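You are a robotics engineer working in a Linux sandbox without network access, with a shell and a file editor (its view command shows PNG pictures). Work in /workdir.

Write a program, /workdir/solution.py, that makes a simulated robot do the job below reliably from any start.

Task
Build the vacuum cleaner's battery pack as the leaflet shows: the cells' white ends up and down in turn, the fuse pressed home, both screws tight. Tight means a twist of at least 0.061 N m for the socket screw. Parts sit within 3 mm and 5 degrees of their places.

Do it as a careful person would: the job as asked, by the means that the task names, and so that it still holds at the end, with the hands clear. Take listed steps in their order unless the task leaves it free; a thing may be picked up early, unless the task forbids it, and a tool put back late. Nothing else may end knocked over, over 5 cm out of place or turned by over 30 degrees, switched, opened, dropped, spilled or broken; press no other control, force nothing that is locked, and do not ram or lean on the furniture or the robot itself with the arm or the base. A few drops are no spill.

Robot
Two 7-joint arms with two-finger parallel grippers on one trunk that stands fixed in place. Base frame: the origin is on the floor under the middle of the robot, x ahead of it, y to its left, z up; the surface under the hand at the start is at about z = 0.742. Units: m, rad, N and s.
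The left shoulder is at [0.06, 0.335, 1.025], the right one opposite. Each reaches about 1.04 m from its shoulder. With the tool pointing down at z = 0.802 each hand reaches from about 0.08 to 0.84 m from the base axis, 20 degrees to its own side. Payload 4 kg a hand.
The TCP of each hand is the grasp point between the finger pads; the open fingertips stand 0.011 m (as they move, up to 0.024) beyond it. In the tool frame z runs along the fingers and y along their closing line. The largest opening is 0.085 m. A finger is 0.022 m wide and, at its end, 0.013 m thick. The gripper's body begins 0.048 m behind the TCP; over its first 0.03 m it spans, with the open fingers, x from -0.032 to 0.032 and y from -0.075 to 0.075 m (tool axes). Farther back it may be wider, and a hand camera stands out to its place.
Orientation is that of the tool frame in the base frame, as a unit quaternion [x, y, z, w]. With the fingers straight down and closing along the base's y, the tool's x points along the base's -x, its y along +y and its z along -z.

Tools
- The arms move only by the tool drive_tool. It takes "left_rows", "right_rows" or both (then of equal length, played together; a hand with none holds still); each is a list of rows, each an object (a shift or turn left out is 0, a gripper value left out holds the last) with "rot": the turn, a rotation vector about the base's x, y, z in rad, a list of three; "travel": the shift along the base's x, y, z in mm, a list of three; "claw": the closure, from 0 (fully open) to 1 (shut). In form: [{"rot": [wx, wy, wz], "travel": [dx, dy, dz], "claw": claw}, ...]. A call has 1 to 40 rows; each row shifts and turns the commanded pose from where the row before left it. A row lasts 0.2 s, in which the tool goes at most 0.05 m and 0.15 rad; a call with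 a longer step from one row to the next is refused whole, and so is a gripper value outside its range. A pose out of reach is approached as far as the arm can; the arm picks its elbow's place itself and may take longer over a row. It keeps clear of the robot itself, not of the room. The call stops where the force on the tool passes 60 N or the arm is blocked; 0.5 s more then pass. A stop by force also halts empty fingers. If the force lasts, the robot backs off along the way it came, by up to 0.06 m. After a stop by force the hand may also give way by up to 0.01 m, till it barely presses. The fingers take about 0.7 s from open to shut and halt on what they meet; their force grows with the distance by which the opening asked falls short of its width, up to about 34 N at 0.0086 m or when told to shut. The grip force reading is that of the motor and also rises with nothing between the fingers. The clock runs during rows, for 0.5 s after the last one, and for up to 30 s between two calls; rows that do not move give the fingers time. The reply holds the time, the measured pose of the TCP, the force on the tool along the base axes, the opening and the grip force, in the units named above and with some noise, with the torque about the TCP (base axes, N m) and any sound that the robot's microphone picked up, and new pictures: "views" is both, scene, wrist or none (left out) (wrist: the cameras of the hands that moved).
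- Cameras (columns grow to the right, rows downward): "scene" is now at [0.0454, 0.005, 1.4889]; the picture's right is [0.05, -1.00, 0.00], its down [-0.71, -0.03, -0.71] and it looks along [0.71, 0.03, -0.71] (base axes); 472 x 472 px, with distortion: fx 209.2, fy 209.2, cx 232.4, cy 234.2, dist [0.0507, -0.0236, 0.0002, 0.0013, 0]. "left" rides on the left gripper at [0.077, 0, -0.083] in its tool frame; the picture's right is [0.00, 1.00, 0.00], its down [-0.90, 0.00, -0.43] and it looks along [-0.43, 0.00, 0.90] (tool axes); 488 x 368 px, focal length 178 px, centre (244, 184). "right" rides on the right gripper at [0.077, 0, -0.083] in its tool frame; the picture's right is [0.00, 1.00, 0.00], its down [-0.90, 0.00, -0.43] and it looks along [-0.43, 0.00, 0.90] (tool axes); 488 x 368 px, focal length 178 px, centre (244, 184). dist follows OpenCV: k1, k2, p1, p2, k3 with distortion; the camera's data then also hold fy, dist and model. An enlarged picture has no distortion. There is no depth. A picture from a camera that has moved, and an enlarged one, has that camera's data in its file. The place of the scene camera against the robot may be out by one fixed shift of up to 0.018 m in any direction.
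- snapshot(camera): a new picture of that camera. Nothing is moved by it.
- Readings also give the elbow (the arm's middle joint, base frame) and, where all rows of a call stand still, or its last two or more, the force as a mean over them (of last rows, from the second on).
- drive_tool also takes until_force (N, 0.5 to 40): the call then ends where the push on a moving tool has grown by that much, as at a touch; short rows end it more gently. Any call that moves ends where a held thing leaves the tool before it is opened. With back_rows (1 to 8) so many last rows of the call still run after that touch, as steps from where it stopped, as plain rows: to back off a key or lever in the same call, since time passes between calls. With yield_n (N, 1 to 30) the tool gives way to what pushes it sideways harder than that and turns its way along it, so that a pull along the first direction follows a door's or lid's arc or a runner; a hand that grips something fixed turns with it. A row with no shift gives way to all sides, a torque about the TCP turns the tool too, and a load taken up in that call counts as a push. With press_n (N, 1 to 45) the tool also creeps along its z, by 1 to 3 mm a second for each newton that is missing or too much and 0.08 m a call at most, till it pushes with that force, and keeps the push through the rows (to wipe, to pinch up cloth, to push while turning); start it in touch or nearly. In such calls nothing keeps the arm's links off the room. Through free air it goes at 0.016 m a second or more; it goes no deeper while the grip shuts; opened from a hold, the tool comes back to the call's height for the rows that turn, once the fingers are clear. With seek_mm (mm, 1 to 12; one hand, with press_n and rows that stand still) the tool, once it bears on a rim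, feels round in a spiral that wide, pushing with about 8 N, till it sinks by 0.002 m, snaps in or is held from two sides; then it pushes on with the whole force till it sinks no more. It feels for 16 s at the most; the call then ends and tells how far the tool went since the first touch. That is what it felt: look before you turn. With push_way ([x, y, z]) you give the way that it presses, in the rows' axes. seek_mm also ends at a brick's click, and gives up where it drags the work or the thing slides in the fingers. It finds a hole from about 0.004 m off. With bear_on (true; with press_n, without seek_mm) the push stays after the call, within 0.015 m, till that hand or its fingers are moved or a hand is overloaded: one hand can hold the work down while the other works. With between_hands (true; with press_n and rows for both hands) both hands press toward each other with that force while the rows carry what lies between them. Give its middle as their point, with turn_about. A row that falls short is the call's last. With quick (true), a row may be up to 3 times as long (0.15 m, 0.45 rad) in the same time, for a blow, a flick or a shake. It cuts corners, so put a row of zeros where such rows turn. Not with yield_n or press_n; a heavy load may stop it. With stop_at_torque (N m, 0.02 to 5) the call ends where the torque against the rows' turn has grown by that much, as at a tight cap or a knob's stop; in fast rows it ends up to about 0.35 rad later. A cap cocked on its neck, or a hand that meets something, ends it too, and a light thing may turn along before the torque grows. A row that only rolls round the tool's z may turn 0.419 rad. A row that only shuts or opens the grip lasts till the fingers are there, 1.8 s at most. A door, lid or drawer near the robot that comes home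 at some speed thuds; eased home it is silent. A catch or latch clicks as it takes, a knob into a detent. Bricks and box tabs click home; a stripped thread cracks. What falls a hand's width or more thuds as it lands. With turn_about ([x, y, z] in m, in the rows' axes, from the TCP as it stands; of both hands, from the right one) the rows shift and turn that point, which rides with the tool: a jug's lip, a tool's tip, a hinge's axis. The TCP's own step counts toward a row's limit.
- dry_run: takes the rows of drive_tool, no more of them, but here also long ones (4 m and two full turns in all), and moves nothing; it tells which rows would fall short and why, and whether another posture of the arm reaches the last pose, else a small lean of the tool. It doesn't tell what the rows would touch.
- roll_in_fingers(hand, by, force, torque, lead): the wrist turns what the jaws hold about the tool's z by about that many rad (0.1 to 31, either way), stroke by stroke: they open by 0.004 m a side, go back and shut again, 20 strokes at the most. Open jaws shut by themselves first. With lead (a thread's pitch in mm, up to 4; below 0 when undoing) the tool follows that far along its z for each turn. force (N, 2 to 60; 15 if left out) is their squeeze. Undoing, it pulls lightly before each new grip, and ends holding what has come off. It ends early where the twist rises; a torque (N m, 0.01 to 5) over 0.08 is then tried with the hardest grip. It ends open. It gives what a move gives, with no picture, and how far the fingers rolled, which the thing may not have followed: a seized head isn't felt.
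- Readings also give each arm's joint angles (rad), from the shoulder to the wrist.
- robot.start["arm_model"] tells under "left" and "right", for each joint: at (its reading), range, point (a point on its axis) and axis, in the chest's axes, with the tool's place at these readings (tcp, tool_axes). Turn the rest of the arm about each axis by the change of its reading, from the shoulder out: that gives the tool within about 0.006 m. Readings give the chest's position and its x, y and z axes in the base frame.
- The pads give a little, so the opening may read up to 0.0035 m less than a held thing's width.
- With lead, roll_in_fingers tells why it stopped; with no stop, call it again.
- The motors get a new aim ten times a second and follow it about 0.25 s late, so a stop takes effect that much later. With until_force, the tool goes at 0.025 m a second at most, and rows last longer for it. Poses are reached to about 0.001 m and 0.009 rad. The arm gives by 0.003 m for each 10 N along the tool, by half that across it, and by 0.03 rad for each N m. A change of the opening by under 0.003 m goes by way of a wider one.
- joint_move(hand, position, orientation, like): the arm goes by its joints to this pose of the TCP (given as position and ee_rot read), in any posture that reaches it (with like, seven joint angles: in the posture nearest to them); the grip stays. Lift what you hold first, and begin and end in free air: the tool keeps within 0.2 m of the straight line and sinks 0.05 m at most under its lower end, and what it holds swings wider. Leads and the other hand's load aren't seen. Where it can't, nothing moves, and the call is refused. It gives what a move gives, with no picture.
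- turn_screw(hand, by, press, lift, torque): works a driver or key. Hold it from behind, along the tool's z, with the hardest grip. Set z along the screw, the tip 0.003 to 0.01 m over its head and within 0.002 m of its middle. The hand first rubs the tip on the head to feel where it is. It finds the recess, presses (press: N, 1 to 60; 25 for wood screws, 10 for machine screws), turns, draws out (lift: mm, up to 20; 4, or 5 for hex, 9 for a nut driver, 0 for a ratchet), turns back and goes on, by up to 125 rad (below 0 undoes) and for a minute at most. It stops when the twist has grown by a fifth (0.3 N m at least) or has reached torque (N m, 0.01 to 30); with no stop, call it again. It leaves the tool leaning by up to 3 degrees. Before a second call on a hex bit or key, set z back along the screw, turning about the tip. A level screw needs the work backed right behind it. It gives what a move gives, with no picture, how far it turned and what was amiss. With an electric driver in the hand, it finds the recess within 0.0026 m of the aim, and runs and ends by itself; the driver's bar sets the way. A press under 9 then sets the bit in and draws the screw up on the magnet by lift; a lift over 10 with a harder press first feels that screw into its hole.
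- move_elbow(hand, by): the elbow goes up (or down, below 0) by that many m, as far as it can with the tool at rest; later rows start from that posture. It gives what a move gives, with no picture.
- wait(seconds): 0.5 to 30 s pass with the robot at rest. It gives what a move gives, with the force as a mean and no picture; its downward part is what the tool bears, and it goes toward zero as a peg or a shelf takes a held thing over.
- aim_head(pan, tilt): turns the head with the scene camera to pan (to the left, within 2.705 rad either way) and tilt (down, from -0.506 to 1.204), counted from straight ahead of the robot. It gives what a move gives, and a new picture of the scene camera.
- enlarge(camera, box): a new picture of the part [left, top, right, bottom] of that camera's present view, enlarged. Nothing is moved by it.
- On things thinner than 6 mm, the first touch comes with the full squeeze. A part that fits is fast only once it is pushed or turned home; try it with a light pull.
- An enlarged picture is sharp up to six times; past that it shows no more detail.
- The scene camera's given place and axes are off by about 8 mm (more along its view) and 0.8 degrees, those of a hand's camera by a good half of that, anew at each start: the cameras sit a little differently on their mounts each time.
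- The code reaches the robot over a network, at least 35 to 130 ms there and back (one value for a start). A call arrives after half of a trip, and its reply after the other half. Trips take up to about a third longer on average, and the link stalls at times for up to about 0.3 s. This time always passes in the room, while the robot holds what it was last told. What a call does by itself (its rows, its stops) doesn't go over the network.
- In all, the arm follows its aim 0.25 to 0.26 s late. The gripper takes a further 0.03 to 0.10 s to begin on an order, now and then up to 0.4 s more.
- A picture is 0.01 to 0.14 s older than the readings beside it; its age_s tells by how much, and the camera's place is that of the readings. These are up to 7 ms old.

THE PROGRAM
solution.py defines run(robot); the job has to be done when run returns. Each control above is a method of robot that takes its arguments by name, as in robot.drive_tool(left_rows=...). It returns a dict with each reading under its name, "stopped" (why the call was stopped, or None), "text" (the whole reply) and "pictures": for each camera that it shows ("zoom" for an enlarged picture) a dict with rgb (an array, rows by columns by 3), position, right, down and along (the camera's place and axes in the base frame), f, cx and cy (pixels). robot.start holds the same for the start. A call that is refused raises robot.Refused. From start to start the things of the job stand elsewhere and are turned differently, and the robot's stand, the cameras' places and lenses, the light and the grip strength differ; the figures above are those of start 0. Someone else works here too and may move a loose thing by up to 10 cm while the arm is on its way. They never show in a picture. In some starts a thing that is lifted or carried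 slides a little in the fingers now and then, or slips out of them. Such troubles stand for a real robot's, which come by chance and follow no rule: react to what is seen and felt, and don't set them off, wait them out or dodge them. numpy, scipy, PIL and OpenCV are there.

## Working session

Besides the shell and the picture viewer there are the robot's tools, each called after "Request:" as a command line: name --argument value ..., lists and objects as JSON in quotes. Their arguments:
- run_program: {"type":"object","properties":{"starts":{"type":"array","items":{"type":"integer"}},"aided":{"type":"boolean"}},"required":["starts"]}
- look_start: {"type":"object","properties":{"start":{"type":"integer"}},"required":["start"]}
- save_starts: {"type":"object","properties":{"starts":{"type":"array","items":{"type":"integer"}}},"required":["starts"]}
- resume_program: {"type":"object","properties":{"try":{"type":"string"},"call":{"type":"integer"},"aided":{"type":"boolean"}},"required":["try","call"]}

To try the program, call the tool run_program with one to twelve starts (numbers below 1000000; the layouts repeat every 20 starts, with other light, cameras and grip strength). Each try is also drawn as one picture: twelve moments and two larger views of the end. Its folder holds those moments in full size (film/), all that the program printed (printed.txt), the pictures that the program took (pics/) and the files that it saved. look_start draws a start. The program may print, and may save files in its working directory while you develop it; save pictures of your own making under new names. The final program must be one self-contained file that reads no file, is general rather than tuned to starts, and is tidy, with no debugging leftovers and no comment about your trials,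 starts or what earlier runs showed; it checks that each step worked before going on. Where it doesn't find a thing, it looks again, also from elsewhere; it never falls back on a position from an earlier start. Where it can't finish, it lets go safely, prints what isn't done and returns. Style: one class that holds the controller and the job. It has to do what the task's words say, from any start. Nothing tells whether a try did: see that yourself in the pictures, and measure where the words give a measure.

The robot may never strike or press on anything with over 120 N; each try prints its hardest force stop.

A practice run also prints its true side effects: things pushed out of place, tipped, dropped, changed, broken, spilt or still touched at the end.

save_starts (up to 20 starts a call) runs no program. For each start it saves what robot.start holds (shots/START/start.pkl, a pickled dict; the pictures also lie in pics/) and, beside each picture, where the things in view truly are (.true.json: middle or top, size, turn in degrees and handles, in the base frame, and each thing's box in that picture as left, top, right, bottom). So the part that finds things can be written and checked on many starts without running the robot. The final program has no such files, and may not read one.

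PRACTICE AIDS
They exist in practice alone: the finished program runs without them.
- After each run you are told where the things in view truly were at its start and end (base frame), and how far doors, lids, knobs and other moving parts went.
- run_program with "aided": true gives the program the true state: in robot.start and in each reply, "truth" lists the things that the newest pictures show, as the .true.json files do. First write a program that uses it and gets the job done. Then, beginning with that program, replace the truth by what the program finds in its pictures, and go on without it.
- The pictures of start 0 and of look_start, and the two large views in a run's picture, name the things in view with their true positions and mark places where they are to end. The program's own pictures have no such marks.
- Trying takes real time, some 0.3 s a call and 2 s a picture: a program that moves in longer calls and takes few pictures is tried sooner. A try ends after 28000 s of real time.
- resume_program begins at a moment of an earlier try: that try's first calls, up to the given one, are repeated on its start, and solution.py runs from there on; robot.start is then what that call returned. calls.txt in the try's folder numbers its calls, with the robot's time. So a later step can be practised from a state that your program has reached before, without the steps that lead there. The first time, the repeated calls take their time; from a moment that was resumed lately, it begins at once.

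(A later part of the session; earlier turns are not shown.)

```bash
cd /workdir; tail -n +19 runs/019_start8/log.txt | cut -c1-170 | grep -v "fit .* check_pack cell"
```

```text
[33 t=88 r=219]   find screw 2 [0.78, 0.51, 0.4, 0.3] [392.3 -83.8  -0. ] 
[33 t=88 r=219] STEP fit_part lower carrier
[33 t=88 r=220]   plan lower carrier 1.13 left 1 left 1 ()
[37 t=126 r=246]   fit 3 pick lower carrier q=0.96 d [ 0.3  0.2 -0. ] [ 0.  0. -0.] err [0.8 0.1 0.5] foot -0.0 tilt 0.0/0
[47 t=134 r=255]   grip lower carrier left 25.1 [0.4, 0.7, 0.0]
[52 t=139 r=266]   fit 4 measure_hold lower carrier q=0.98 d [-0.   0.1 -0.1] [ 0.9 -0.3  0.1] err [-0.1 -0.6  0.4] foot -0.7 tilt 1.3/0
[59 t=151 r=282]   feel insert True [ 0.  -0.4  5.5] [0.4, 0.7, 0.4]
[59 t=151 r=282]   over 2.54 [0.4, 0.7, 0.4]
[60 t=152 r=284]   over 2.33 [-1.2, 1.4, 7.4]
[62 t=170 r=317]   over 1.54 [-1.4, -0.2, 5.4]
[67 t=177 r=326]   feel press True [-0.3  0.9  9.3] [-0.2, -0.5, 1.5]
[67 t=177 r=326]   press0 -0.07
[68 t=178 r=328]   press1 -0.07 [-2.6, 2.8, 12.0]
[69 t=180 r=330]   press2 -0.07 [-3.2, 3.0, 9.9]
[70 t=181 r=331] press lower carrier -0.07
[70 t=181 r=331] STEP fit_part cell 1
[70 t=181 r=332]   plan cell 1 29.73 right 7 left 13 ()
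[75 t=192 r=343]   fit 5 pick cell q=0.82 d [-0.  0. -0.] [-0.  -0.   0.1] err [ 0.6  0.2 -0. ] foot 0.1 tilt 90.0/90
[86 t=202 r=355]   grip cell 1 right 17.8 [-0.2, -0.1, 0.4]
[93 t=212 r=372]   fit 6 measure_hold cell q=0.91 d [-0.9  0.   0.3] [-0.5  0.   0.2] err [ 0.7 -0.5 -0.2] foot -0.4 tilt 45.0/45
[103 t=222 r=385]   grip cell 1 left 17.5 [-0.4, -0.3, 0.1]
[110 t=234 r=404]   fit 7 measure_hold cell q=0.79 d [ 1.3 -0.  -0.4] [ 0.  -0.8  0.1] err [ 0.5  0.6 -0.2] foot 0.2 tilt 1.0/0
[117 t=246 r=421]   feel insert True [1.1 0.  3.8] [1.2, 0.2, 0.8]
[117 t=246 r=421]   over 0.8 [1.2, 0.2, 0.8]
[118 t=247 r=424]   over 0.5 [-0.7, 0.7, 5.2]
[124 t=251 r=432] STEP fit_part cell 3
[124 t=251 r=432]   plan cell 3 28.23 right 7 left 13 ()
[129 t=263 r=444]   fit 9 pick cell q=0.71 d [-0.1  0.3 -0. ] [-0.   0.  -0.4] err [ 0.5  0.3 -0. ] foot 0.1 tilt 90.0/90
[137 t=270 r=452]   grip cell 3 right 17.6 [-0.7, -0.2, -0.6]
[144 t=280 r=470]   fit 10 measure_hold cell q=0.84 d [0.2 0.4 0.6] [-0.5  0.  -0. ] err [ 0.1  0.  -0.6] foot 0.1 tilt 44.7/45
[153 t=290 r=482]   grip cell 3 left 17.6 [0.4, -0.3, -0.2]
[160 t=301 r=499]   fit 11 measure_hold cell q=0.76 d [-0.8  0.2  0.1] [-0.2 -0.7  0.2] err [ 0.4 -0.1 -0.2] foot 0.1 tilt 1.1/1
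[165 t=312 r=512]   feel insert True [0.8 0.5 3.2] [0.3, 0.5, -0.5]
[165 t=312 r=512]   over 0.18 [0.3, 0.5, -0.5]
[166 t=313 r=514]   over 0.08 [-1.2, 0.7, 5.0]
[172 t=318 r=522] STEP fit_part cell 5
[172 t=318 r=522]   plan cell 5 29.01 right 7 left 13 ()
[177 t=330 r=533]   fit 14 pick cell q=0.78 d [-0.   0.2 -0. ] [-0.  -0.   0.1] err [ 0.6  0.2 -0. ] foot 0.1 tilt 90.0/90
[185 t=337 r=540]   grip cell 5 right 17.5 [0.4, -0.1, 0.3]
[192 t=347 r=556]   fit 15 measure_hold cell q=0.89 d [-0.4  0.1 -0.2] [-0.4  0.1  0.2] err [ 0.5  0.  -0.5] foot 0.2 tilt 44.7/44
[202 t=357 r=569]   grip cell 5 left 17.6 [1.6, -0.4, 0.0]
[209 t=369 r=590]   fit 16 measure_hold cell q=0.70 d [0.4 0.2 0.3] [ 0.2 -0.4  0.2] err [-0.  -0.   0.1] foot 0.4 tilt 1.0/0
[214 t=378 r=603]   feel insert True [ 1.5 -0.6 13.7] [0.8, 0.5, -0.3]
[214 t=378 r=603]   over 10.67 [0.8, 0.5, -0.3]
[215 t=379 r=605]   over 10.47 [-0.9, 1.9, 5.6]
[216 t=384 r=614]   TEXT drive_tool stopped in row 3 (left hand): it sank and bears again, or is held from two sides; the commanded pose is now the measured one 
[217 t=385 r=616]   over 0.08 [-0.4, 0.8, 5.4]
[223 t=390 r=626] STEP fit_part cell 2
[223 t=390 r=626]   plan cell 2 35.14 right 1 left 14 ()
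[228 t=402 r=639]   fit 20 pick cell q=0.65 d [ 0.2  0.3 -0. ] [-0.  -0.  -0.2] err [ 0.8  0.3 -0. ] foot 0.1 tilt 90.0/90
[237 t=409 r=649]   grip cell 2 right 17.6 [0.1, -0.6, 0.4]
[244 t=420 r=667]   fit 21 measure_hold cell q=0.59 d [ 3.7 -0.1 -3.7] [ 0.2  3.6 -0.3] err [-0.  -5.6 -0.1] foot 0.8 tilt 48.8/135
[244 t=420 r=667]   fit 22 measure_hold cell q=0.66 d [ 3.7  0.2 -8.3] [-0.1 -1.   0.1] err [-0.2 -3.6 -1.7] foot -2.2 tilt 44.2/135
[244 t=420 r=667]   fit 23 measure_hold cell q=0.49 d [ 1.8 -0.   5.3] [ 0.2  4.2 -0.3] err [-0.  -3.1  0.9] foot 2.0 tilt 49.4/135
[244 t=420 r=667]   fit 24 measure_hold cell q=0.43 d [  3.5   0.1 -16.5] [ 0.  -3.1 -0.1] err [-0.1 -1.8 -1.8] foot -2.9 tilt 42.0/135
[252 t=428 r=681]   grip cell 2 left 17.6 [0.7, -1.3, 0.0]
[259 t=436 r=694]   fit 25 measure_hold cell q=0.71 d [ 1.8  0.1 -4.5] [-0.  -2.8  0.2] err [0.9 0.5 0.6] foot 0.6 tilt 3.3/178
[266 t=448 r=709]   feel insert True [-0.1  0.7  4.1] [-1.3, -0.1, 0.1]
[266 t=448 r=709]   over 1.12 [-1.3, -0.1, 0.1]
[273 t=454 r=721] STEP fit_part cell 4
[273 t=454 r=722]   plan cell 4 35.44 right 1 left 14 ()
[278 t=466 r=733]   fit 30 pick cell q=0.70 d [ 0.4  1.  -0. ] [-0.   0.   0.9] err [-0.2  0.4  0. ] foot 0.1 tilt 90.0/90
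[288 t=475 r=743]   grip cell 4 right 17.5 [0.4, 0.0, 0.5]
[295 t=486 r=761]   fit 31 measure_hold cell q=0.57 d [ 3.9 -0.1 -4.8] [-0.   3.8 -0.2] err [-0.1 -6.2  0.1] foot 1.1 tilt 48.8/135
[295 t=486 r=761]   fit 32 measure_hold cell q=0.68 d [ 5.   0.1 -9.8] [-0.2 -1.2  0. ] err [-0.2 -5.2 -1.9] foot -2.5 tilt 43.9/135
[295 t=486 r=761]   fit 33 measure_hold cell q=0.58 d [ 4.4 -0.1  3.1] [-0.   3.8 -0.3] err [-0.1 -6.2  0.1] foot 1.1 tilt 48.9/135
[295 t=486 r=761]   fit 34 measure_hold cell q=0.43 d [  4.    0.  -17.7] [-0.2 -0.2  0. ] err [-0.2 -3.  -2.9] foot -3.2 tilt 44.8/135
[301 t=493 r=770]   grip cell 4 left 17.4 [0.3, -0.4, -0.1]
[308 t=502 r=785]   fit 35 measure_hold cell q=0.77 d [ 2.8  0.2 -4.3] [-0.1 -1.8  0.4] err [ 0.8  0.6 -0.7] foot -0.5 tilt 1.9/179
[315 t=514 r=803]   feel insert True [0.7 0.2 4.5] [-0.1, 0.7, -0.7]
[315 t=514 r=803]   over 1.5 [-0.1, 0.7, -0.7]
[316 t=515 r=806]   over 1.41 [-0.2, 0.7, 5.8]
[322 t=520 r=816] STEP fit_part cell 6
[322 t=520 r=816]   plan cell 6 36.51 right 1 left 14 ()
[327 t=533 r=829]   fit 41 pick cell q=0.70 d [ 0.2  2.4 -0. ] [ 0.  -0.   3.6] err [-0.5  0.6  0. ] foot 0.2 tilt 90.0/90
[337 t=541 r=838]   grip cell 6 right 17.7 [0.0, -0.2, -0.3]
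[344 t=552 r=859]   fit 42 measure_hold cell q=0.66 d [0.3 0.  0.1] [0.1 0.  0. ] err [ 0.4 -0.1 -0.6] foot 0.1 tilt 45.1/135
[344 t=552 r=860]   fit 43 measure_hold cell q=0.69 d [ 5.   0.1 -9.5] [ 0.1 -1.5 -0.1] err [ 0.3 -4.6 -2.4] foot -2.1 tilt 43.5/135
[344 t=552 r=860]   fit 44 measure_hold cell q=0.51 d [ 2.6 -0.1  4.1] [ 0.3  4.1 -0.3] err [ 0.4 -3.7  0.3] foot 2.3 tilt 49.1/135
[344 t=552 r=860]   fit 45 measure_hold cell q=0.34 d [  5.    0.1 -10.4] [ -0.1 -12.2   0.2] err [ 0.3  2.8 -4.5] foot -6.6 tilt 32.9/135
[349 t=559 r=869]   grip cell 6 left 17.5 [0.2, 0.2, 0.1]
[356 t=567 r=884]   fit 46 measure_hold cell q=0.80 d [ 2.4  0.1 -3.7] [ 0.1 -1.7  0.1] err [ 0.3 -0.3  0.1] foot -0.7 tilt 2.0/179
[360 t=578 r=899]   feel insert True [0.3 1.3 2.6] [0.1, 0.9, 0.8]
[360 t=578 r=899]   over -0.43 [0.1, 0.9, 0.8]
[361 t=579 r=902]   over -0.53 [-1.4, 3.3, 4.1]
[367 t=584 r=913] STEP fit_part upper carrier
[367 t=584 r=914]   plan upper carrier 19.33 left 48 left 48 ()
[372 t=593 r=925]   fit 53 pick upper carrier q=0.94 d [0.3 0.2 0. ] [ 0.  -0.  -0.1] err [ 0.3 -0.   0.5] foot -0.0 tilt 0.0/0
[382 t=603 r=937]   grip upper carrier left 24.3 [-0.8, -0.5, 0.4]
[388 t=609 r=951]   fit 54 measure_hold upper carrier q=0.63 d [-0.1  0.3 -2. ] [-0.2  0.4 -0.1] err [1.  0.3 5. ] foot 10.2 tilt 0.3/5
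[388 t=609 r=952]   fit 55 measure_hold upper carrier q=0.81 d [-1.5  0.3 -7.6] [-0.   4.9 -0. ] err [1.  0.6 0.3] foot 0.4 tilt 4.7/5
[395 t=619 r=966]   feel insert False [-0.4  0.3  2.8] [0.6, -0.7, 2.1]
[395 t=619 r=966]   over -0.23 [0.6, -0.7, 2.1]
[396 t=620 r=969]   over -0.33 [0.0, 0.1, 4.4]
[401 t=628 r=981]   feel press True [1.8 0.1 9.1] [-0.1, 0.6, 2.9]
[401 t=628 r=981]   press0 -0.26
[402 t=629 r=984]   press1 -0.66 [-0.7, 0.1, 8.6]
[403 t=630 r=988]   press2 -0.66 [0.1, 0.3, 10.2]
[404 t=631 r=990] press upper carrier -0.66
[408 t=634 r=995]   fit 56 check_pack upper carrier q=0.93 d [ 0.4 -0.5 -0.4] [0.2 0.1 0.2] err [ 0.1  0.4 -0.3] foot 0.2 tilt 0.1/0
[408 t=634 r=995] STEP fit_part board
[408 t=634 r=995]   plan board 4.43 left 1 left 1 ()
[412 t=642 r=1003]   fit 57 pick board q=0.95 d [ 0.4  0.4 -0. ] [ 0.   0.  -0.1] err [ 1.  -0.2 -0.2] foot -0.1 tilt 0.0/0
[416 t=645 r=1007]   grip board left 12.1 [0.0, -0.7, -0.6]
[421 t=654 r=1023]   fit 58 measure_hold board q=0.86 d [ 0.5  0.1 -0.2] [-0.1  0.5  0.2] err [ 0.6  0.  -0.1] foot -0.6 tilt 0.6/0
[428 t=665 r=1037]   feel insert True [-0.1 -0.8  2.9] [-0.4, 1.0, 0.4]
[428 t=665 r=1037]   over -0.0 [-0.4, 1.0, 0.4]
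[429 t=666 r=1042]   over -0.2 [-1.0, 0.5, 3.8]
[434 t=674 r=1056]   feel press True [-0.7 -1.8  8. ] [-0.6, -0.7, -0.7]
[434 t=674 r=1056]   press0 -0.05
[435 t=675 r=1062]   press1 -0.05 [0.9, 0.1, 4.9]
[436 t=676 r=1068]   press2 -0.05 [-0.1, -0.4, 6.3]
[437 t=677 r=1071] press board -0.05
[441 t=680 r=1077]   fit 59 check_pack board q=0.85 d [ 1.  -0.1 -0.2] [-0.2  0.  -0.4] err [0.1 0.3 0.1] foot 0.1 tilt 0.3/0
[441 t=680 r=1077] STEP fit_part fuse
[441 t=680 r=1078]   plan fuse 220.05 left 1 right 59 ()
[441 t=680 r=1079]   plan fuse 37.55 left 1 right 59 ('hood',)
[441 t=680 r=1081]   plan fuse 19.63 left 47 left 47 ()
[441 t=680 r=1081] ASIDE hood
[441 t=680 r=1085]   plan hood -0.55 left 1 left 1 ()
[444 t=696 r=1102]   fit 60 pick hood q=0.96 d [ 0.2  0.5 -0. ] [-0.  -0.   0.1] err [ 0.2  0.  -0.5] foot -0.0 tilt 0.0/0
[452 t=705 r=1112]   grip hood left 40.1 [-0.1, 0.0, 2.0]
[455 t=713 r=1126]   feel set_aside True [ 1.5 -1.4 12.1] [-0.1, 0.1, 1.1]
[457 t=715 r=1130]   plan fuse 37.55 left 1 right 59 ()
[461 t=725 r=1141]   fit 61 pick fuse q=0.98 d [-0.1  0.1  0. ] [ 0.  -0.  -0.1] err [ 0.5 -0.6  0.5] foot 0.1 tilt 90.0/90
[467 t=731 r=1147]   grip fuse left 18.6 [0.2, -0.6, 0.4]
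[474 t=741 r=1165]   fit 62 measure_hold fuse q=0.98 d [ 0.4  0.2 -0.3] [-0.5  0.   0.2] err [ 0.1 -0.3  0.8] foot 2.2 tilt 45.2/45
[480 t=748 r=1172]   grip fuse right 4.9 [-0.2, 0.5, -0.3]
[487 t=762 r=1190]   fit 63 measure_hold fuse q=0.92 d [ 0.3 -0.1 -0. ] [-0.6 -0.7  0.5] err [ 0.6  0.1 -0.4] foot 0.7 tilt 0.7/0
[494 t=770 r=1206]   TEXT drive_tool None 
[494 t=770 r=1206]   feel insert False [-0.1  1.2  3.6] [0.4, -0.8, 5.5]
[494 t=770 r=1206]   over 0.57 [0.4, -0.8, 5.5]
[495 t=772 r=1210]   over 0.27 [0.3, -2.5, 12.6]
[500 t=779 r=1222]   feel press False [ 1.9  1.8 12.1] [-1.3, -2.4, 17.2]
[500 t=779 r=1222]   press0 -0.59
[501 t=780 r=1226]   press1 -0.69 [-2.0, -1.9, 21.1]
[502 t=781 r=1230]   press2 -0.49 [-1.8, -2.4, 21.2]
[503 t=782 r=1232] press fuse -inf
[503 t=782 r=1232] RECOVER fuse
[514 t=797 r=1248]   find fuse [0.97, 0.95, 0.87, 0.77] [495.7  69.5  76.3] err [-0.3 -0.5 -0.9] foot -0.7 tilt 0.3/0
[514 t=797 r=1248]   plan fuse 0.86 left 58 left 58 ()
[517 t=805 r=1255]   fit 64 pick fuse q=0.96 d [0.4 0.1 0. ] [ 0.  -0.  -0.6] err [ 0.1 -0.4 -0.9] foot -0.7 tilt 0.3/0
[524 t=811 r=1261]   grip fuse left 4.8 [0.1, -0.4, 0.9]
[529 t=816 r=1269]   fit 65 measure_hold fuse q=0.41 d [-0.   0.1 -0.2] [ 0.1 -1.3  1. ] err [ 0.3 -0.4 -0.3] foot -0.3 tilt 1.5/0
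[529 t=816 r=1269]   fit 66 measure_hold fuse q=0.27 d [-3.  -0.  -2.1] [ 0.  -3.1  0. ] err [ 0.1 -4.  -6.3] foot -6.6 tilt 3.2/0
[529 t=816 r=1269]   fit 67 measure_hold fuse q=0.41 d [-0.2  0.1  7.8] [ 0.  -1.2  0.9] err [ 0.3 -0.4 -0.3] foot -0.3 tilt 1.4/0
[529 t=816 r=1269]   fit 68 measure_hold fuse q=0.13 d [ 1.2 -0.   2.4] [ 0.5 -0.4  0.1] err [ -0.1   0.8 -20.9] foot -20.8 tilt 0.8/0
[536 t=825 r=1281]   feel insert False [ 2.5 -1.6  9.3] [-0.1, 1.7, 11.8]
[536 t=825 r=1281]   over 6.32 [-0.1, 1.7, 11.8]
[537 t=826 r=1284]   over 6.12 [-0.4, 1.5, 12.1]
[542 t=830 r=1296]   fit 69 measure_hold fuse q=0.43 d [ 0.2 -0.1 -0.3] [ 0.5 -0.3  0.1] err [ 0.6 -0.  -0.6] foot 0.5 tilt 1.0/2
[542 t=830 r=1296]   fit 70 measure_hold fuse q=0.33 d [-3.2 -0.2 -1.5] [ 0.4 -2.6  0.1] err [ 0.4 -4.  -7.4] foot -6.5 tilt 2.9/2
[542 t=830 r=1296]   fit 71 measure_hold fuse q=0.44 d [ 0.1 -0.1  7.7] [ 0.6 -0.2  0.1] err [ 0.6 -0.  -0.6] foot 0.5 tilt 1.0/2
[542 t=830 r=1296]   fit 72 measure_hold fuse q=0.16 d [ 0.2 -0.1 -2.7] [ 0.   0.7 -0.2] err [  0.6   0.7 -16.1] foot -15.0 tilt 0.7/2
[547 t=838 r=1311]   feel insert False [1.1 1.  6.6] [-0.3, 2.2, 11.0]
[547 t=838 r=1311]   over 3.63 [-0.3, 2.2, 11.0]
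[548 t=839 r=1316]   over 3.73 [-0.4, 1.4, 14.3]
[555 t=846 r=1328]   feel insert True [ 1.3 -0.8 10.3] [0.3, 1.3, 2.0]
[555 t=846 r=1328]   over 7.33 [0.3, 1.3, 2.0]
[556 t=847 r=1331]   over 6.63 [1.2, 1.4, 12.6]
[563 t=854 r=1343]   feel insert False [0.8 0.1 6.6] [-2.0, 0.5, 12.7]
[563 t=854 r=1343]   over 3.63 [-2.0, 0.5, 12.7]
[564 t=855 r=1346]   over 3.53 [-1.4, 1.0, 14.4]
[569 t=860 r=1355]   feel insert False [0.1 0.1 6.7] [-1.1, 1.6, 10.7]
[569 t=860 r=1355]   over 3.73 [-1.1, 1.6, 10.7]
[570 t=861 r=1358]   over 3.63 [0.0, 0.8, 12.2]
[577 t=868 r=1369]   feel insert False [0.8 0.1 3.4] [-0.8, 0.7, 6.4]
[577 t=868 r=1369]   over 0.43 [-0.8, 0.7, 6.4]
[578 t=869 r=1372]   over 0.23 [-2.4, 1.7, 14.9]
[583 t=877 r=1382]   feel press True [ 2.4  0.2 13.6] [-0.8, 0.3, 2.9]
[583 t=877 r=1382]   press0 0.89
[584 t=878 r=1386]   press1 -0.01 [-0.7, 2.2, 18.7]
[585 t=879 r=1390]   press2 -0.31 [-1.0, 1.9, 19.3]
[586 t=880 r=1392] press fuse -0.31
[590 t=882 r=1396]   fit 73 check_pack fuse q=0.98 d [ 0.  -1.4  0.3] [ 0.  -0.   0.8] err [ 0.2 -0.1 -0.6] foot -0.5 tilt 0.2/0
[590 t=882 r=1396] STEP fit_part hood
[590 t=882 r=1397]   plan hood 0.83 left 1 left 1 ()
[593 t=888 r=1402]   fit 74 pick hood q=0.97 d [ 1.5 -1.8 -0. ] [-0.   0.  -0.1] err [ 0.9 -0.2 -0.5] foot -0.0 tilt 0.0/0
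[604 t=899 r=1410]   grip hood left 40.1 [0.3, 0.4, 0.7]
[609 t=904 r=1420]   fit 75 measure_hold hood q=0.95 d [-0.7  0.1 -0.3] [0.3 0.  0.2] err [-0.   0.1  0.5] foot 0.5 tilt 0.3/0
[617 t=916 r=1436]   feel insert False [ 0.3 -0.2  3.1] [-0.2, -0.5, 2.8]
[617 t=916 r=1436]   over 0.14 [-0.2, -0.5, 2.8]
[618 t=917 r=1438]   over 0.04 [-0.9, 0.7, 6.6]
[623 t=925 r=1450]   feel press True [ 0.1 -0.3 10.3] [0.8, -0.3, 0.3]
[623 t=925 r=1450]   press0 0.31
[624 t=926 r=1455]   press1 0.11 [-0.8, 1.9, 11.7]
[625 t=927 r=1461]   press2 0.11 [-1.0, 1.1, 11.9]
[626 t=928 r=1464] press hood 0.11
[630 t=930 r=1469]   fit 76 check_pack hood q=0.94 d [ 0.8 -0.4 -0.1] [ 0.1  0.1 -0. ] err [ 0.1 -0.7 -0.3] foot 0.0 tilt 0.1/0
[630 t=930 r=1469] STEP fit_part screw 1
[630 t=930 r=1471]   plan screw 1 7.76 right 30 right 30 ()
[635 t=942 r=1481]   fit 77 pick screw q=0.82 d [-0.7 -0.1 -0. ] [ 0.  -0.   5.4] err [-0.  -0.6  0.5] foot -0.0 tilt 0.0/0
[641 t=948 r=1486]   grip screw 1 right 8.1 [0.0, 0.5, 0.0]
[646 t=953 r=1496]   fit 78 measure_hold screw q=0.77 d [ 0.3 -0.1 -1.2] [ 0.  -3.3 -0. ] err [ 0.8 -0.5  1.8] foot 1.2 tilt 3.4/1
[653 t=961 r=1507]   feel insert True [ 0.5  0.8 10.2] [0.8, 0.2, 0.0]
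[653 t=961 r=1507]   over 7.25 [0.8, 0.2, 0.0]
[654 t=962 r=1512]   over 3.94 [-1.5, -0.8, 0.2]
[659 t=966 r=1521]   fit 79 measure_hold screw q=0.82 d [-0.   0.1  0.2] [-0.   0.2  0. ] err [ 0.  -1.3  1.3] foot 1.8 tilt 0.2/3
[664 t=973 r=1536]   feel insert True [ 0.5 -0.4  3. ] [-0.5, -1.0, 0.7]
[664 t=973 r=1536]   over -0.04 [-0.5, -1.0, 0.7]
[665 t=974 r=1542]   over -0.14 [-1.4, -0.2, 3.4]
[671 t=979 r=1552]   fit 80 check_pack screw q=0.87 d [-0.3 -0.1 -0.1] [ 0. -0.  0.] err [-0.1 -0.7 -0.5] foot -0.1 tilt 0.1/0
[671 t=979 r=1552] STEP fit_part screw 2
[671 t=979 r=1553]   plan screw 2 5.7 right 30 right 30 ()
[675 t=988 r=1561]   fit 81 pick screw q=0.86 d [-0.6 -0.2 -0. ] [ 0.  -0.  -0.5] err [-0.3 -1.   0.5] foot -0.0 tilt 0.0/0
[685 t=996 r=1568]   grip screw 2 right 7.9 [0.0, 0.7, 0.0]
[690 t=1001 r=1576]   fit 82 measure_hold screw q=0.83 d [ 0.7  0.1 -0.2] [-0.9 -2.6 -0. ] err [ 0.8 -0.2  0.3] foot 0.7 tilt 2.6/1
[695 t=1007 r=1585]   feel insert True [ 0.2 -0.2  9.2] [-0.5, -0.1, -0.1]
[695 t=1007 r=1585]   over 6.2 [-0.5, -0.1, -0.1]
[696 t=1008 r=1589]   over 6.0 [-0.9, -0.5, 4.1]
[697 t=1011 r=1601]   TEXT drive_tool stopped in row 3 (right hand): it sank and bears again, or is held from two sides; the commanded pose is now the measured one 
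[698 t=1012 r=1606]   over -1.4 [-1.7, -0.3, 5.1]
[704 t=1017 r=1619]   fit 83 check_pack screw q=0.80 d [-0.6  0.2 -0.2] [ 0.  -0.   0.1] err [ 0.4 -0.4 -0.5] foot -0.0 tilt 0.1/0
[704 t=1017 r=1619]   plan driver -0.55 right 4 right 4 ()
[707 t=1022 r=1623]   fit 84 pick driver q=0.63 d [-1.4  2.1  0. ] [-0.  -0.   4.4] err [-1.1  0.2 -0.5] foot 0.0 tilt 0.0/1
[717 t=1032 r=1631]   grip driver right 24.4 [0.5, 0.5, 1.4]
[722 t=1036 r=1639]   fit 85 measure_hold driver q=0.75 d [ 0.2  0.  -0.4] [0.6 2.4 0.4] err [-0.2 -0.7  0.9] foot 0.3 tilt 2.4/2
[726 t=1043 r=1648]   feel insert True [ 0.4 -0.2 32.2] [0.2, 0.6, -0.1]
[726 t=1043 r=1648]   over 38.21 [0.2, 0.6, -0.1]
[727 t=1044 r=1649]   over 38.21 [-2.0, -0.5, 5.8]
[728 t=1053 r=1659]   TEXT drive_tool stopped in row 3 (right hand): it sank and bears again, or is held from two sides; the commanded pose is now the measured one 
[729 t=1054 r=1660]   over 0.4 [-1.1, -0.7, 3.2]
[732 t=1058 r=1665] END
```

```bash
cd /workdir && tail -n +4 runs/019_start0/log.txt | cut -c1-150 | grep -v -E "fit .* check_pack cell|press[012]|feel press" | sed 's/^\[\([0-9]*\) t=\([0-9]*\) r=[0-9]*\]/\1 \2/'
```

```text
20 32   find stand [0.9, 0.15, 0.14] [ 703.5 -202.5    0. ] 
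20 32   find hood [0.24, 0.15, 0.13, 0.12] [730.8 254.   -0. ] 
27 67   find hood [0.89, 0.93, 0.27, 0.27] [745.  303.9  -0. ] err [-0.   0.9 -0.5] foot -0.0 tilt 0.1/0
27 67   find board [0.37, 0.35, 0.32, 0.3] [612.1 340.7  13. ] 
33 90   find board [0.56, 0.56, 0.56, 0.44] [611.6 341.5   8.9] err [ 0.1 -0.  -0.4] foot 0.9 tilt 8.1/9
39 101   find board [0.55, 0.55, 0.55, 0.43] [611.4 341.5   8.7] err [-0.1  0.  -0.6] foot 0.7 tilt 8.1/9
55 127   find board [0.39, 0.38, 0.36, 0.32] [611.5 340.6  13. ] 
62 156   find board [0.55, 0.55, 0.55, 0.43] [611.6 341.4   8.9] err [ 0.1 -0.1 -0.4] foot 0.7 tilt 8.3/9
68 166   find board [0.57, 0.57, 0.51, 0.42] [611.5 341.4   9. ] err [ 0.1 -0.  -0.2] foot 0.5 tilt 8.7/9
74 176   find board [0.59, 0.59, 0.58, 0.42] [611.5 341.6   8.1] err [-0.   0.1 -1.1] foot -0.5 tilt 8.8/9
74 176   find upper carrier [0.8, 0.3, 0.35, 0.25] [514.5 274.6  -0. ] 
74 176   find lower carrier [0.96, 0.36, 0.34, 0.14] [439.  271.7  -0. ] 
74 176   find cell 1 [0.64, 0.64, 0.62, 0.61] [ 521.6 -187.8   13. ] 
74 176   find cell 3 [0.64, 0.62, 0.61, 0.61] [ 523.9 -220.6   13. ] 
74 176   find cell 5 [0.64, 0.62, 0.61, 0.61] [ 517.  -121.9   13. ] 
74 176   find cell 2 [0.62, 0.61, 0.61, 0.42] [ 526.1 -253.6   13. ] 
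74 176   find cell 4 [0.61, 0.61, 0.42, 0.38] [ 528.4 -286.3   13. ] 
74 176   find cell 6 [0.61, 0.38] [ 519.3 -154.9   13. ] 
74 176   find fuse [0.83, 0.54, 0.33] [732.9 -48.8   2.5] 
74 176   find screw 1 [0.71, 0.76, 0.31] [682.  205.6  -0. ] 
74 176   find screw 2 [0.76, 0.48, 0.31, 0.29] [710.5  64.6  -0. ] 
74 176 STEP fit_part lower carrier
74 176   plan lower carrier 3.64 left 11 left 11 ()
78 214   fit 3 pick lower carrier q=0.84 d [ 0.5  0.2 -0. ] [ 0.  -0.   0.1] err [-0.6  0.9  0.5] foot -0.0 tilt 0.0/0
85 221   grip lower carrier left 24.7 [-0.6, 0.1, 0.1]
90 226   fit 4 measure_hold lower carrier q=0.83 d [-0.4  0.  -0.1] [-0.2  0.4  0.1] err [ 0.   0.1 -0.2] foot -0.0 tilt 0.3/0
97 239   feel insert True [ 0.4 -0.1  2.9] [1.0, -0.3, 0.2]
97 239   over -0.19 [1.0, -0.3, 0.2]
98 240   over -0.31 [-1.7, 1.2, 7.5]
106 252 press lower carrier 0.12
106 252 STEP fit_part cell 1
106 252   plan cell 1 29.62 right 7 left 13 ()
111 264   fit 5 pick cell q=0.85 d [-0.   0.1 -0. ] [ 0.  -0.   0.5] err [-0.6  0.4 -0. ] foot 0.1 tilt 90.0/90
119 272   grip cell 1 right 17.6 [0.3, -0.1, 0.4]
126 282   fit 6 measure_hold cell q=0.88 d [-0.7 -0.2  0.4] [-0.  -0.3  0.1] err [-0.4  0.8 -0. ] foot -0.1 tilt 45.6/46
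136 294   grip cell 1 left 17.3 [0.4, 0.3, -1.5]
143 306   fit 7 measure_hold cell q=0.75 d [ 0.5 -0.  -1.1] [ 0.2 -0.8  0.1] err [-0.8  0.8  0.5] foot 0.9 tilt 1.0/1
150 319   feel insert True [-0.  -0.5  4.3] [-0.1, 0.6, -0.6]
150 319   over 1.26 [-0.1, 0.6, -0.6]
151 320   over 1.26 [-1.2, 0.6, 4.2]
157 325 STEP fit_part cell 3
157 325   plan cell 3 28.13 right 7 left 13 ()
162 338   fit 9 pick cell q=0.69 d [-0.4  0.3 -0. ] [-0.   0.  -0.8] err [-0.7  0.6 -0. ] foot 0.1 tilt 90.0/90
171 346   grip cell 3 right 17.7 [1.1, -0.2, -0.4]
178 356   fit 10 measure_hold cell q=0.89 d [ 0.4 -0.  -0.3] [-0.2 -0.3  0.1] err [-0.5  0.8  0.2] foot 0.1 tilt 45.5/45
183 363   grip cell 3 left 17.5 [0.0, -0.1, 0.1]
190 375   fit 11 measure_hold cell q=0.74 d [ 0.3 -0.1 -0.6] [-0.  -0.8  0.1] err [-0.4  0.6  0.7] foot 1.1 tilt 1.0/0
197 388   feel insert True [-0.6 -0.2  4. ] [0.4, 0.6, 0.6]
197 388   over 1.05 [0.4, 0.6, 0.6]
198 389   over 1.05 [-0.6, 1.7, 4.5]
204 394 STEP fit_part cell 5
204 394   plan cell 5 28.91 right 7 left 13 ()
209 407   fit 14 pick cell q=0.76 d [-0.   0.1 -0. ] [-0.  -0.   0.4] err [-0.   0.5 -0. ] foot 0.1 tilt 90.0/90
216 414   grip cell 5 right 17.8 [0.1, -0.1, 0.7]
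223 424   fit 15 measure_hold cell q=0.86 d [ 0.4 -0.1 -0.4] [-0.2 -0.3  0.1] err [-0.1  0.5  0.2] foot 0.0 tilt 45.4/45
231 434   grip cell 5 left 17.3 [-0.1, -1.2, -0.6]
238 446   fit 16 measure_hold cell q=0.75 d [ 1.   0.1 -1.3] [ 0.2 -0.8  0.1] err [-0.4  0.6  0.9] foot 1.3 tilt 1.0/1
245 459   feel insert True [ 1.1 -0.2  4. ] [-0.1, -0.3, -0.1]
245 459   over 1.02 [-0.1, -0.3, -0.1]
246 460   over 1.02 [-1.7, 1.4, 4.9]
252 466 STEP fit_part cell 2
252 466   plan cell 2 35.17 right 1 left 14 ()
257 479   fit 20 pick cell q=0.52 d [-0.1  0.1 -0. ] [ 0. -0. -0.] err [-0.8  0.6 -0. ] foot 0.1 tilt 90.0/90
257 479 RECOVER cell 2
267 490   find cell 2 [0.73, 0.73, 0.77, 0.76] [ 523.7 -220.6   13. ] err [-0.9  0.7 -0. ] foot 0.1 tilt 90.0/90
267 490   plan cell 2 36.93 right 3 left 14 ()
271 497   fit 21 pick cell q=0.70 d [ 0.  -0.2 -0. ] [ 0. -0.  0.] err [-0.9  0.5 -0. ] foot 0.1 tilt 90.0/90
279 506   grip cell 2 right 17.6 [-0.4, 0.2, 0.0]
287 519   fit 22 measure_hold cell q=0.72 d [-0.5 -0.1  0.6] [-0.   0.4 -0.2] err [-0.9  0.4  0.5] foot -0.1 tilt 40.0/141
298 531   grip cell 2 left 17.8 [-0.6, 0.2, 0.4]
305 539   fit 23 measure_hold cell q=0.72 d [ 1.9  0.1 -0.3] [ 0.3 -0.7  0.2] err [-0.1  1.3  1.2] foot 0.6 tilt 0.9/179
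312 552   feel insert True [ 0.1 -0.8  4. ] [0.1, -0.3, -0.5]
312 552   over 1.03 [0.1, -0.3, -0.5]
313 553   over 1.02 [-1.2, 0.6, 5.8]
319 558 STEP fit_part cell 4
319 558   plan cell 4 35.49 right 1 left 14 ()
324 571   fit 28 pick cell q=0.62 d [-0.2 -0.  -0. ] [ 0.  -0.  -0.6] err [-0.7  0.7 -0. ] foot 0.1 tilt 90.0/90
331 578   grip cell 4 right 17.5 [0.0, 0.4, 0.8]
338 590   fit 29 measure_hold cell q=0.62 d [ 3.   0.1 -0.5] [-0.1 -0.5  0.1] err [-0.8 -3.1 -0.9] foot -1.4 tilt 44.2/135
338 590   fit 30 measure_hold cell q=0.62 d [ 3.   0.1 -8.4] [-0.1 -0.6  0.1] err [-0.8 -3.  -0.9] foot -1.4 tilt 44.0/135
338 590   fit 31 measure_hold cell q=0.48 d [ 0.  -0.3  4.5] [-0.2 -6.2  0.5] err [-0.3 -4.4  3.5] foot 1.6 tilt 38.4/135
338 590   fit 32 measure_hold cell q=0.45 d [  2.9   0.3 -13.8] [-0.4 -5.9  0.3] err [-1.   0.9 -2. ] foot -3.9 tilt 38.8/135
349 602   grip cell 4 left 17.6 [0.2, 0.2, 1.0]
356 611   fit 33 measure_hold cell q=0.75 d [ 1.6  0.1 -3.4] [ 0.2 -2.4  0.2] err [-0.1  0.9  0.9] foot 0.0 tilt 2.8/179
361 622   feel insert True [-0.1 -0.4  3.6] [-0.4, -0.1, -0.5]
361 622   over 0.59 [-0.4, -0.1, -0.5]
362 623   over 0.59 [-1.0, 1.1, 5.5]
368 628 STEP fit_part cell 6
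368 628   plan cell 6 36.6 right 1 left 14 ()
373 642   fit 39 pick cell q=0.61 d [-0.2  0.2 -0. ] [ 0.  -0.   0.6] err [-0.3  1.1 -0. ] foot 0.1 tilt 90.0/90
384 653   grip cell 6 right 18.0 [-0.2, 0.7, 0.2]
391 664   fit 40 measure_hold cell q=0.65 d [ 3.4 -0.1 -1.3] [-0.1 -0.8  0. ] err [-0.4 -3.5 -1.6] foot -1.1 tilt 43.9/135
391 664   fit 41 measure_hold cell q=0.66 d [ 3.5 -0.1 -9.3] [-0.1 -0.8  0.1] err [-0.4 -3.5 -1.6] foot -1.1 tilt 43.9/135
391 664   fit 42 measure_hold cell q=0.51 d [ 4.7 -0.2  2.6] [-0.1  4.2 -0.1] err [-0.2 -6.3  0. ] foot 2.0 tilt 48.9/135
391 664   fit 43 measure_hold cell q=0.49 d [  3.6   0.1 -16.6] [-0.1 -4.   0.3] err [-0.6 -1.2 -2.2] foot -2.6 tilt 40.7/135
398 673   grip cell 6 left 17.4 [-1.4, -0.1, 0.6]
405 681   fit 44 measure_hold cell q=0.73 d [ 2.7  0.1 -4. ] [ 0.2 -2.1  0.2] err [-0.8  0.7  0.6] foot 0.8 tilt 2.5/179
412 693   feel insert True [0.8 1.2 6.6] [-1.0, 1.0, -0.2]
412 693   over 3.56 [-1.0, 1.0, -0.2]
413 694   over 2.08 [0.3, 3.9, 3.2]
419 699 STEP fit_part upper carrier
419 699   plan upper carrier 21.17 left 18 left 18 ()
423 709   fit 51 pick upper carrier q=0.84 d [0.  0.2 0. ] [ 0.  -0.  -0.1] err [-0.5  0.7  0.5] foot -0.0 tilt 0.0/0
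431 717   grip upper carrier left 24.8 [0.6, 0.1, 1.0]
436 722   fit 52 measure_hold upper carrier q=0.82 d [ 0.3  0.1 -0.5] [-0.4 -0.2 -0.4] err [-0.2  0.7 -0.1] foot 0.0 tilt 0.6/0
443 733   feel insert False [ 1.1 -0.4  2.7] [0.5, 0.8, 4.7]
443 733   over -0.28 [0.5, 0.8, 4.7]
452 748 press upper carrier -0.87
456 750   fit 53 check_pack upper carrier q=0.90 d [ 1.1 -0.8 -0. ] [0.6 0.1 0.2] err [-0.   0.7  0.2] foot 0.2 tilt 0.4/0
456 750 STEP fit_part board
456 750   plan board 2.64 left 1 left 1 ()
460 761   fit 54 pick board q=0.88 d [-0.4 -0.2  0. ] [0.  0.  0.3] err [-0.4 -0.1 -1.1] foot -0.5 tilt 8.8/9
470 770   grip board left 12.2 [0.3, 0.1, 1.0]
475 776   fit 55 measure_hold board q=0.89 d [ 0.3  0.  -1. ] [0.  0.5 0.3] err [-0.6 -0.2  0.4] foot 1.4 tilt 0.2/1
481 784   feel insert True [-0.5  0.3 10.9] [1.2, -0.1, 0.7]
481 784   over 7.93 [1.2, -0.1, 0.7]
482 786   over 7.59 [0.1, 0.9, 3.3]
487 790   fit 56 measure_hold board q=0.93 d [ 0.1 -0.   0.1] [-0. -0.  0.] err [-0.5 -0.3  0.9] foot 1.6 tilt 0.5/1
494 800   feel insert True [ 0.8 -0.6  3.7] [0.2, -0.6, 0.6]
494 800   over 0.78 [0.2, -0.6, 0.6]
495 801   over 0.7 [0.2, 0.6, 4.3]
503 812 press board -0.64
507 815   fit 57 check_pack board q=0.86 d [ 0.5  0.4 -0.2] [-0.6  0.1  0.2] err [-0.5  0.   0.6] foot 0.5 tilt 0.3/0
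507 815 STEP fit_part fuse
507 815   plan fuse 42.54 right 3 left 58 ()
512 832   fit 58 pick fuse q=0.96 d [-0.4 -0.3  0. ] [-0.   0.  -0.7] err [-0.9  0.2  0.5] foot 0.1 tilt 90.0/90
523 842   grip fuse right 18.8 [0.0, 0.5, -1.4]
530 854   fit 59 measure_hold fuse q=0.97 d [ 0.5 -0.1 -0.5] [0.3 0.2 0. ] err [-0.7  0.1  0.8] foot 1.5 tilt 47.6/48
541 865   grip fuse left 5.1 [0.1, -1.6, 0.7]
548 879   fit 60 measure_hold fuse q=0.72 d [0.9 0.1 0.1] [ 0.2 -1.4 -0.2] err [-0.5  0.8  0.3] foot 0.2 tilt 1.8/1
555 888   TEXT drive_tool None 
555 888   feel insert False [ 0.5 -0.1  3.7] [-0.3, -0.6, 5.9]
555 888   over 0.68 [-0.3, -0.6, 5.9]
556 890   over 0.37 [0.3, -0.7, 12.5]
564 902 press fuse -0.58
568 904   fit 61 check_pack fuse q=0.81 d [-0.9 -0.7 -0.1] [ 0.  -0.  -0.1] err [-0.4  0.4 -0.5] foot -0.4 tilt 0.3/0
568 904 STEP fit_part hood
568 904   plan hood 1.47 left 1 left 1 ()
571 910   fit 62 pick hood q=0.91 d [-0.2 -0.4 -0. ] [-0.  0. -0.] err [-0.2  0.5 -0.5] foot -0.0 tilt 0.1/0
578 919   grip hood left 39.4 [0.3, -0.8, -0.2]
583 925   fit 63 measure_hold hood q=0.90 d [0.2 0.  0.4] [ 0.1 -0.3 -0.3] err [-0.9  0.1  0.7] foot 0.4 tilt 0.6/0
591 938   feel insert False [0.8 0.3 3.1] [-1.2, -1.3, 4.7]
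591 938   over 0.12 [-1.2, -1.3, 4.7]
592 939   over 0.12 [-2.1, 0.8, 7.9]
600 950 press hood 0.29
604 953   fit 64 check_pack hood q=0.89 d [0.8 0.2 0.1] [ 0.1  0.1 -0.1] err [-0.6  0.8 -0. ] foot 0.3 tilt 0.2/0
604 953 STEP fit_part screw 1
604 953   plan screw 1 5.75 left 31 left 31 ()
608 963   fit 65 pick screw q=0.91 d [-0.2  0.1 -0. ] [-0.  -0.  -4.5] err [-0.2  0.7  0.5] foot -0.0 tilt 0.0/0
616 971   grip screw 1 left 8.3 [-0.6, 0.6, 0.2]
621 976   fit 66 measure_hold screw q=0.67 d [ 1.1  0.3 -1.5] [-0.7 -3.  -0. ] err [-0.4  1.5  1.3] foot 1.7 tilt 3.1/2
621 976   fit 67 measure_hold screw q=0.49 d [-1.5  0.2 -0.2] [-1.1  3.3 -0.1] err [-0.3 -0.1 -7.9] foot -7.6 tilt 3.4/2
621 976   fit 68 measure_hold screw q=0.43 d [1.7 0.4 0.7] [0.5 2.  0.2] err [-0.3  2.2  7.1] foot 7.5 tilt 2.0/2
621 976   fit 69 measure_hold screw q=0.21 d [0.4 0.2 0.8] [-1.3 -6.4 -0.1] err [ -0.1  -1.5 -18.8] foot -18.6 tilt 6.6/2
628 985   feel insert True [ 0.4 -0.6 10. ] [0.2, -1.2, 0.2]
628 985   over 6.96 [0.2, -1.2, 0.2]
629 986   over 6.86 [-0.4, 1.2, 3.4]
630 990   TEXT drive_tool stopped in row 3 (left hand): it sank and bears again, or is held from two sides; the commanded pose is now the m
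631 992   over 0.7 [0.0, 0.6, 3.0]
637 997   fit 70 check_pack screw q=0.81 d [-2.  -0.5 -0.1] [ 0.  -0.1  0. ] err [-0.4  0.3 -0.1] foot 0.3 tilt 0.1/0
637 997 STEP fit_part screw 2
637 997   plan screw 2 9.17 left 31 left 31 ()
641 1006   fit 71 pick screw q=0.85 d [-0.1 -0.1 -0. ] [-0. -0.  1.] err [-0.6  0.5  0.5] foot -0.0 tilt 0.0/0
652 1017   grip screw 2 left 7.9 [1.0, -0.6, -0.7]
657 1023   fit 72 measure_hold screw q=0.73 d [ 0.5 -0.2 -0.6] [ 1.  -2.7 -0. ] err [-0.7  0.1  0.4] foot 0.7 tilt 3.1/3
664 1031   feel insert True [ 1.1 -0.6 11.5] [-0.4, 0.8, 0.5]
664 1031   over 8.48 [-0.4, 0.8, 0.5]
665 1032   over 8.38 [0.2, -0.1, 2.9]
666 1040   TEXT drive_tool stopped in row 3 (left hand): it sank and bears again, or is held from two sides; the commanded pose is now the 
667 1041   over -0.64 [-1.7, 0.1, 3.4]
673 1046   fit 73 check_pack screw q=0.85 d [-0.5 -0.  -0.5] [ 0.  -0.1 -0. ] err [-1.   0.8 -0.4] foot 0.1 tilt 0.1/0
673 1046   plan driver -0.55 right 4 right 4 ()
677 1054   fit 74 pick driver q=0.51 d [-0.1  3.2  0. ] [-0.  -0.   8.9] err [-0.6  2.7 -0.5] foot 0.0 tilt 0.0/1
Traceback (most recent call last):
  File "solution.py", line 1247, in run
    try: j.run()
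         ~~~~~^^
  File "solution.py", line 1170, in run
    self.return_driver()
    ~~~~~~~~~~~~~~~~~~^^
  File "solution.py", line 1133, in return_driver
    self.insert(self.fetch('driver', [self.driver_home], 45))
                ~~~~~~~~~~^^^^^^^^^^^^^^^^^^^^^^^^^^^^^^^^^^
  File "solution.py", line 995, in fetch
    self.pick(name, plan.pick)
    ~~~~~~~~~^^^^^^^^^^^^^^^^^
  File "solution.py", line 932, in pick
    raise Setback(f'the {name} is not where it was')
RuntimeError: the driver is not where it was
677 1054 END
```

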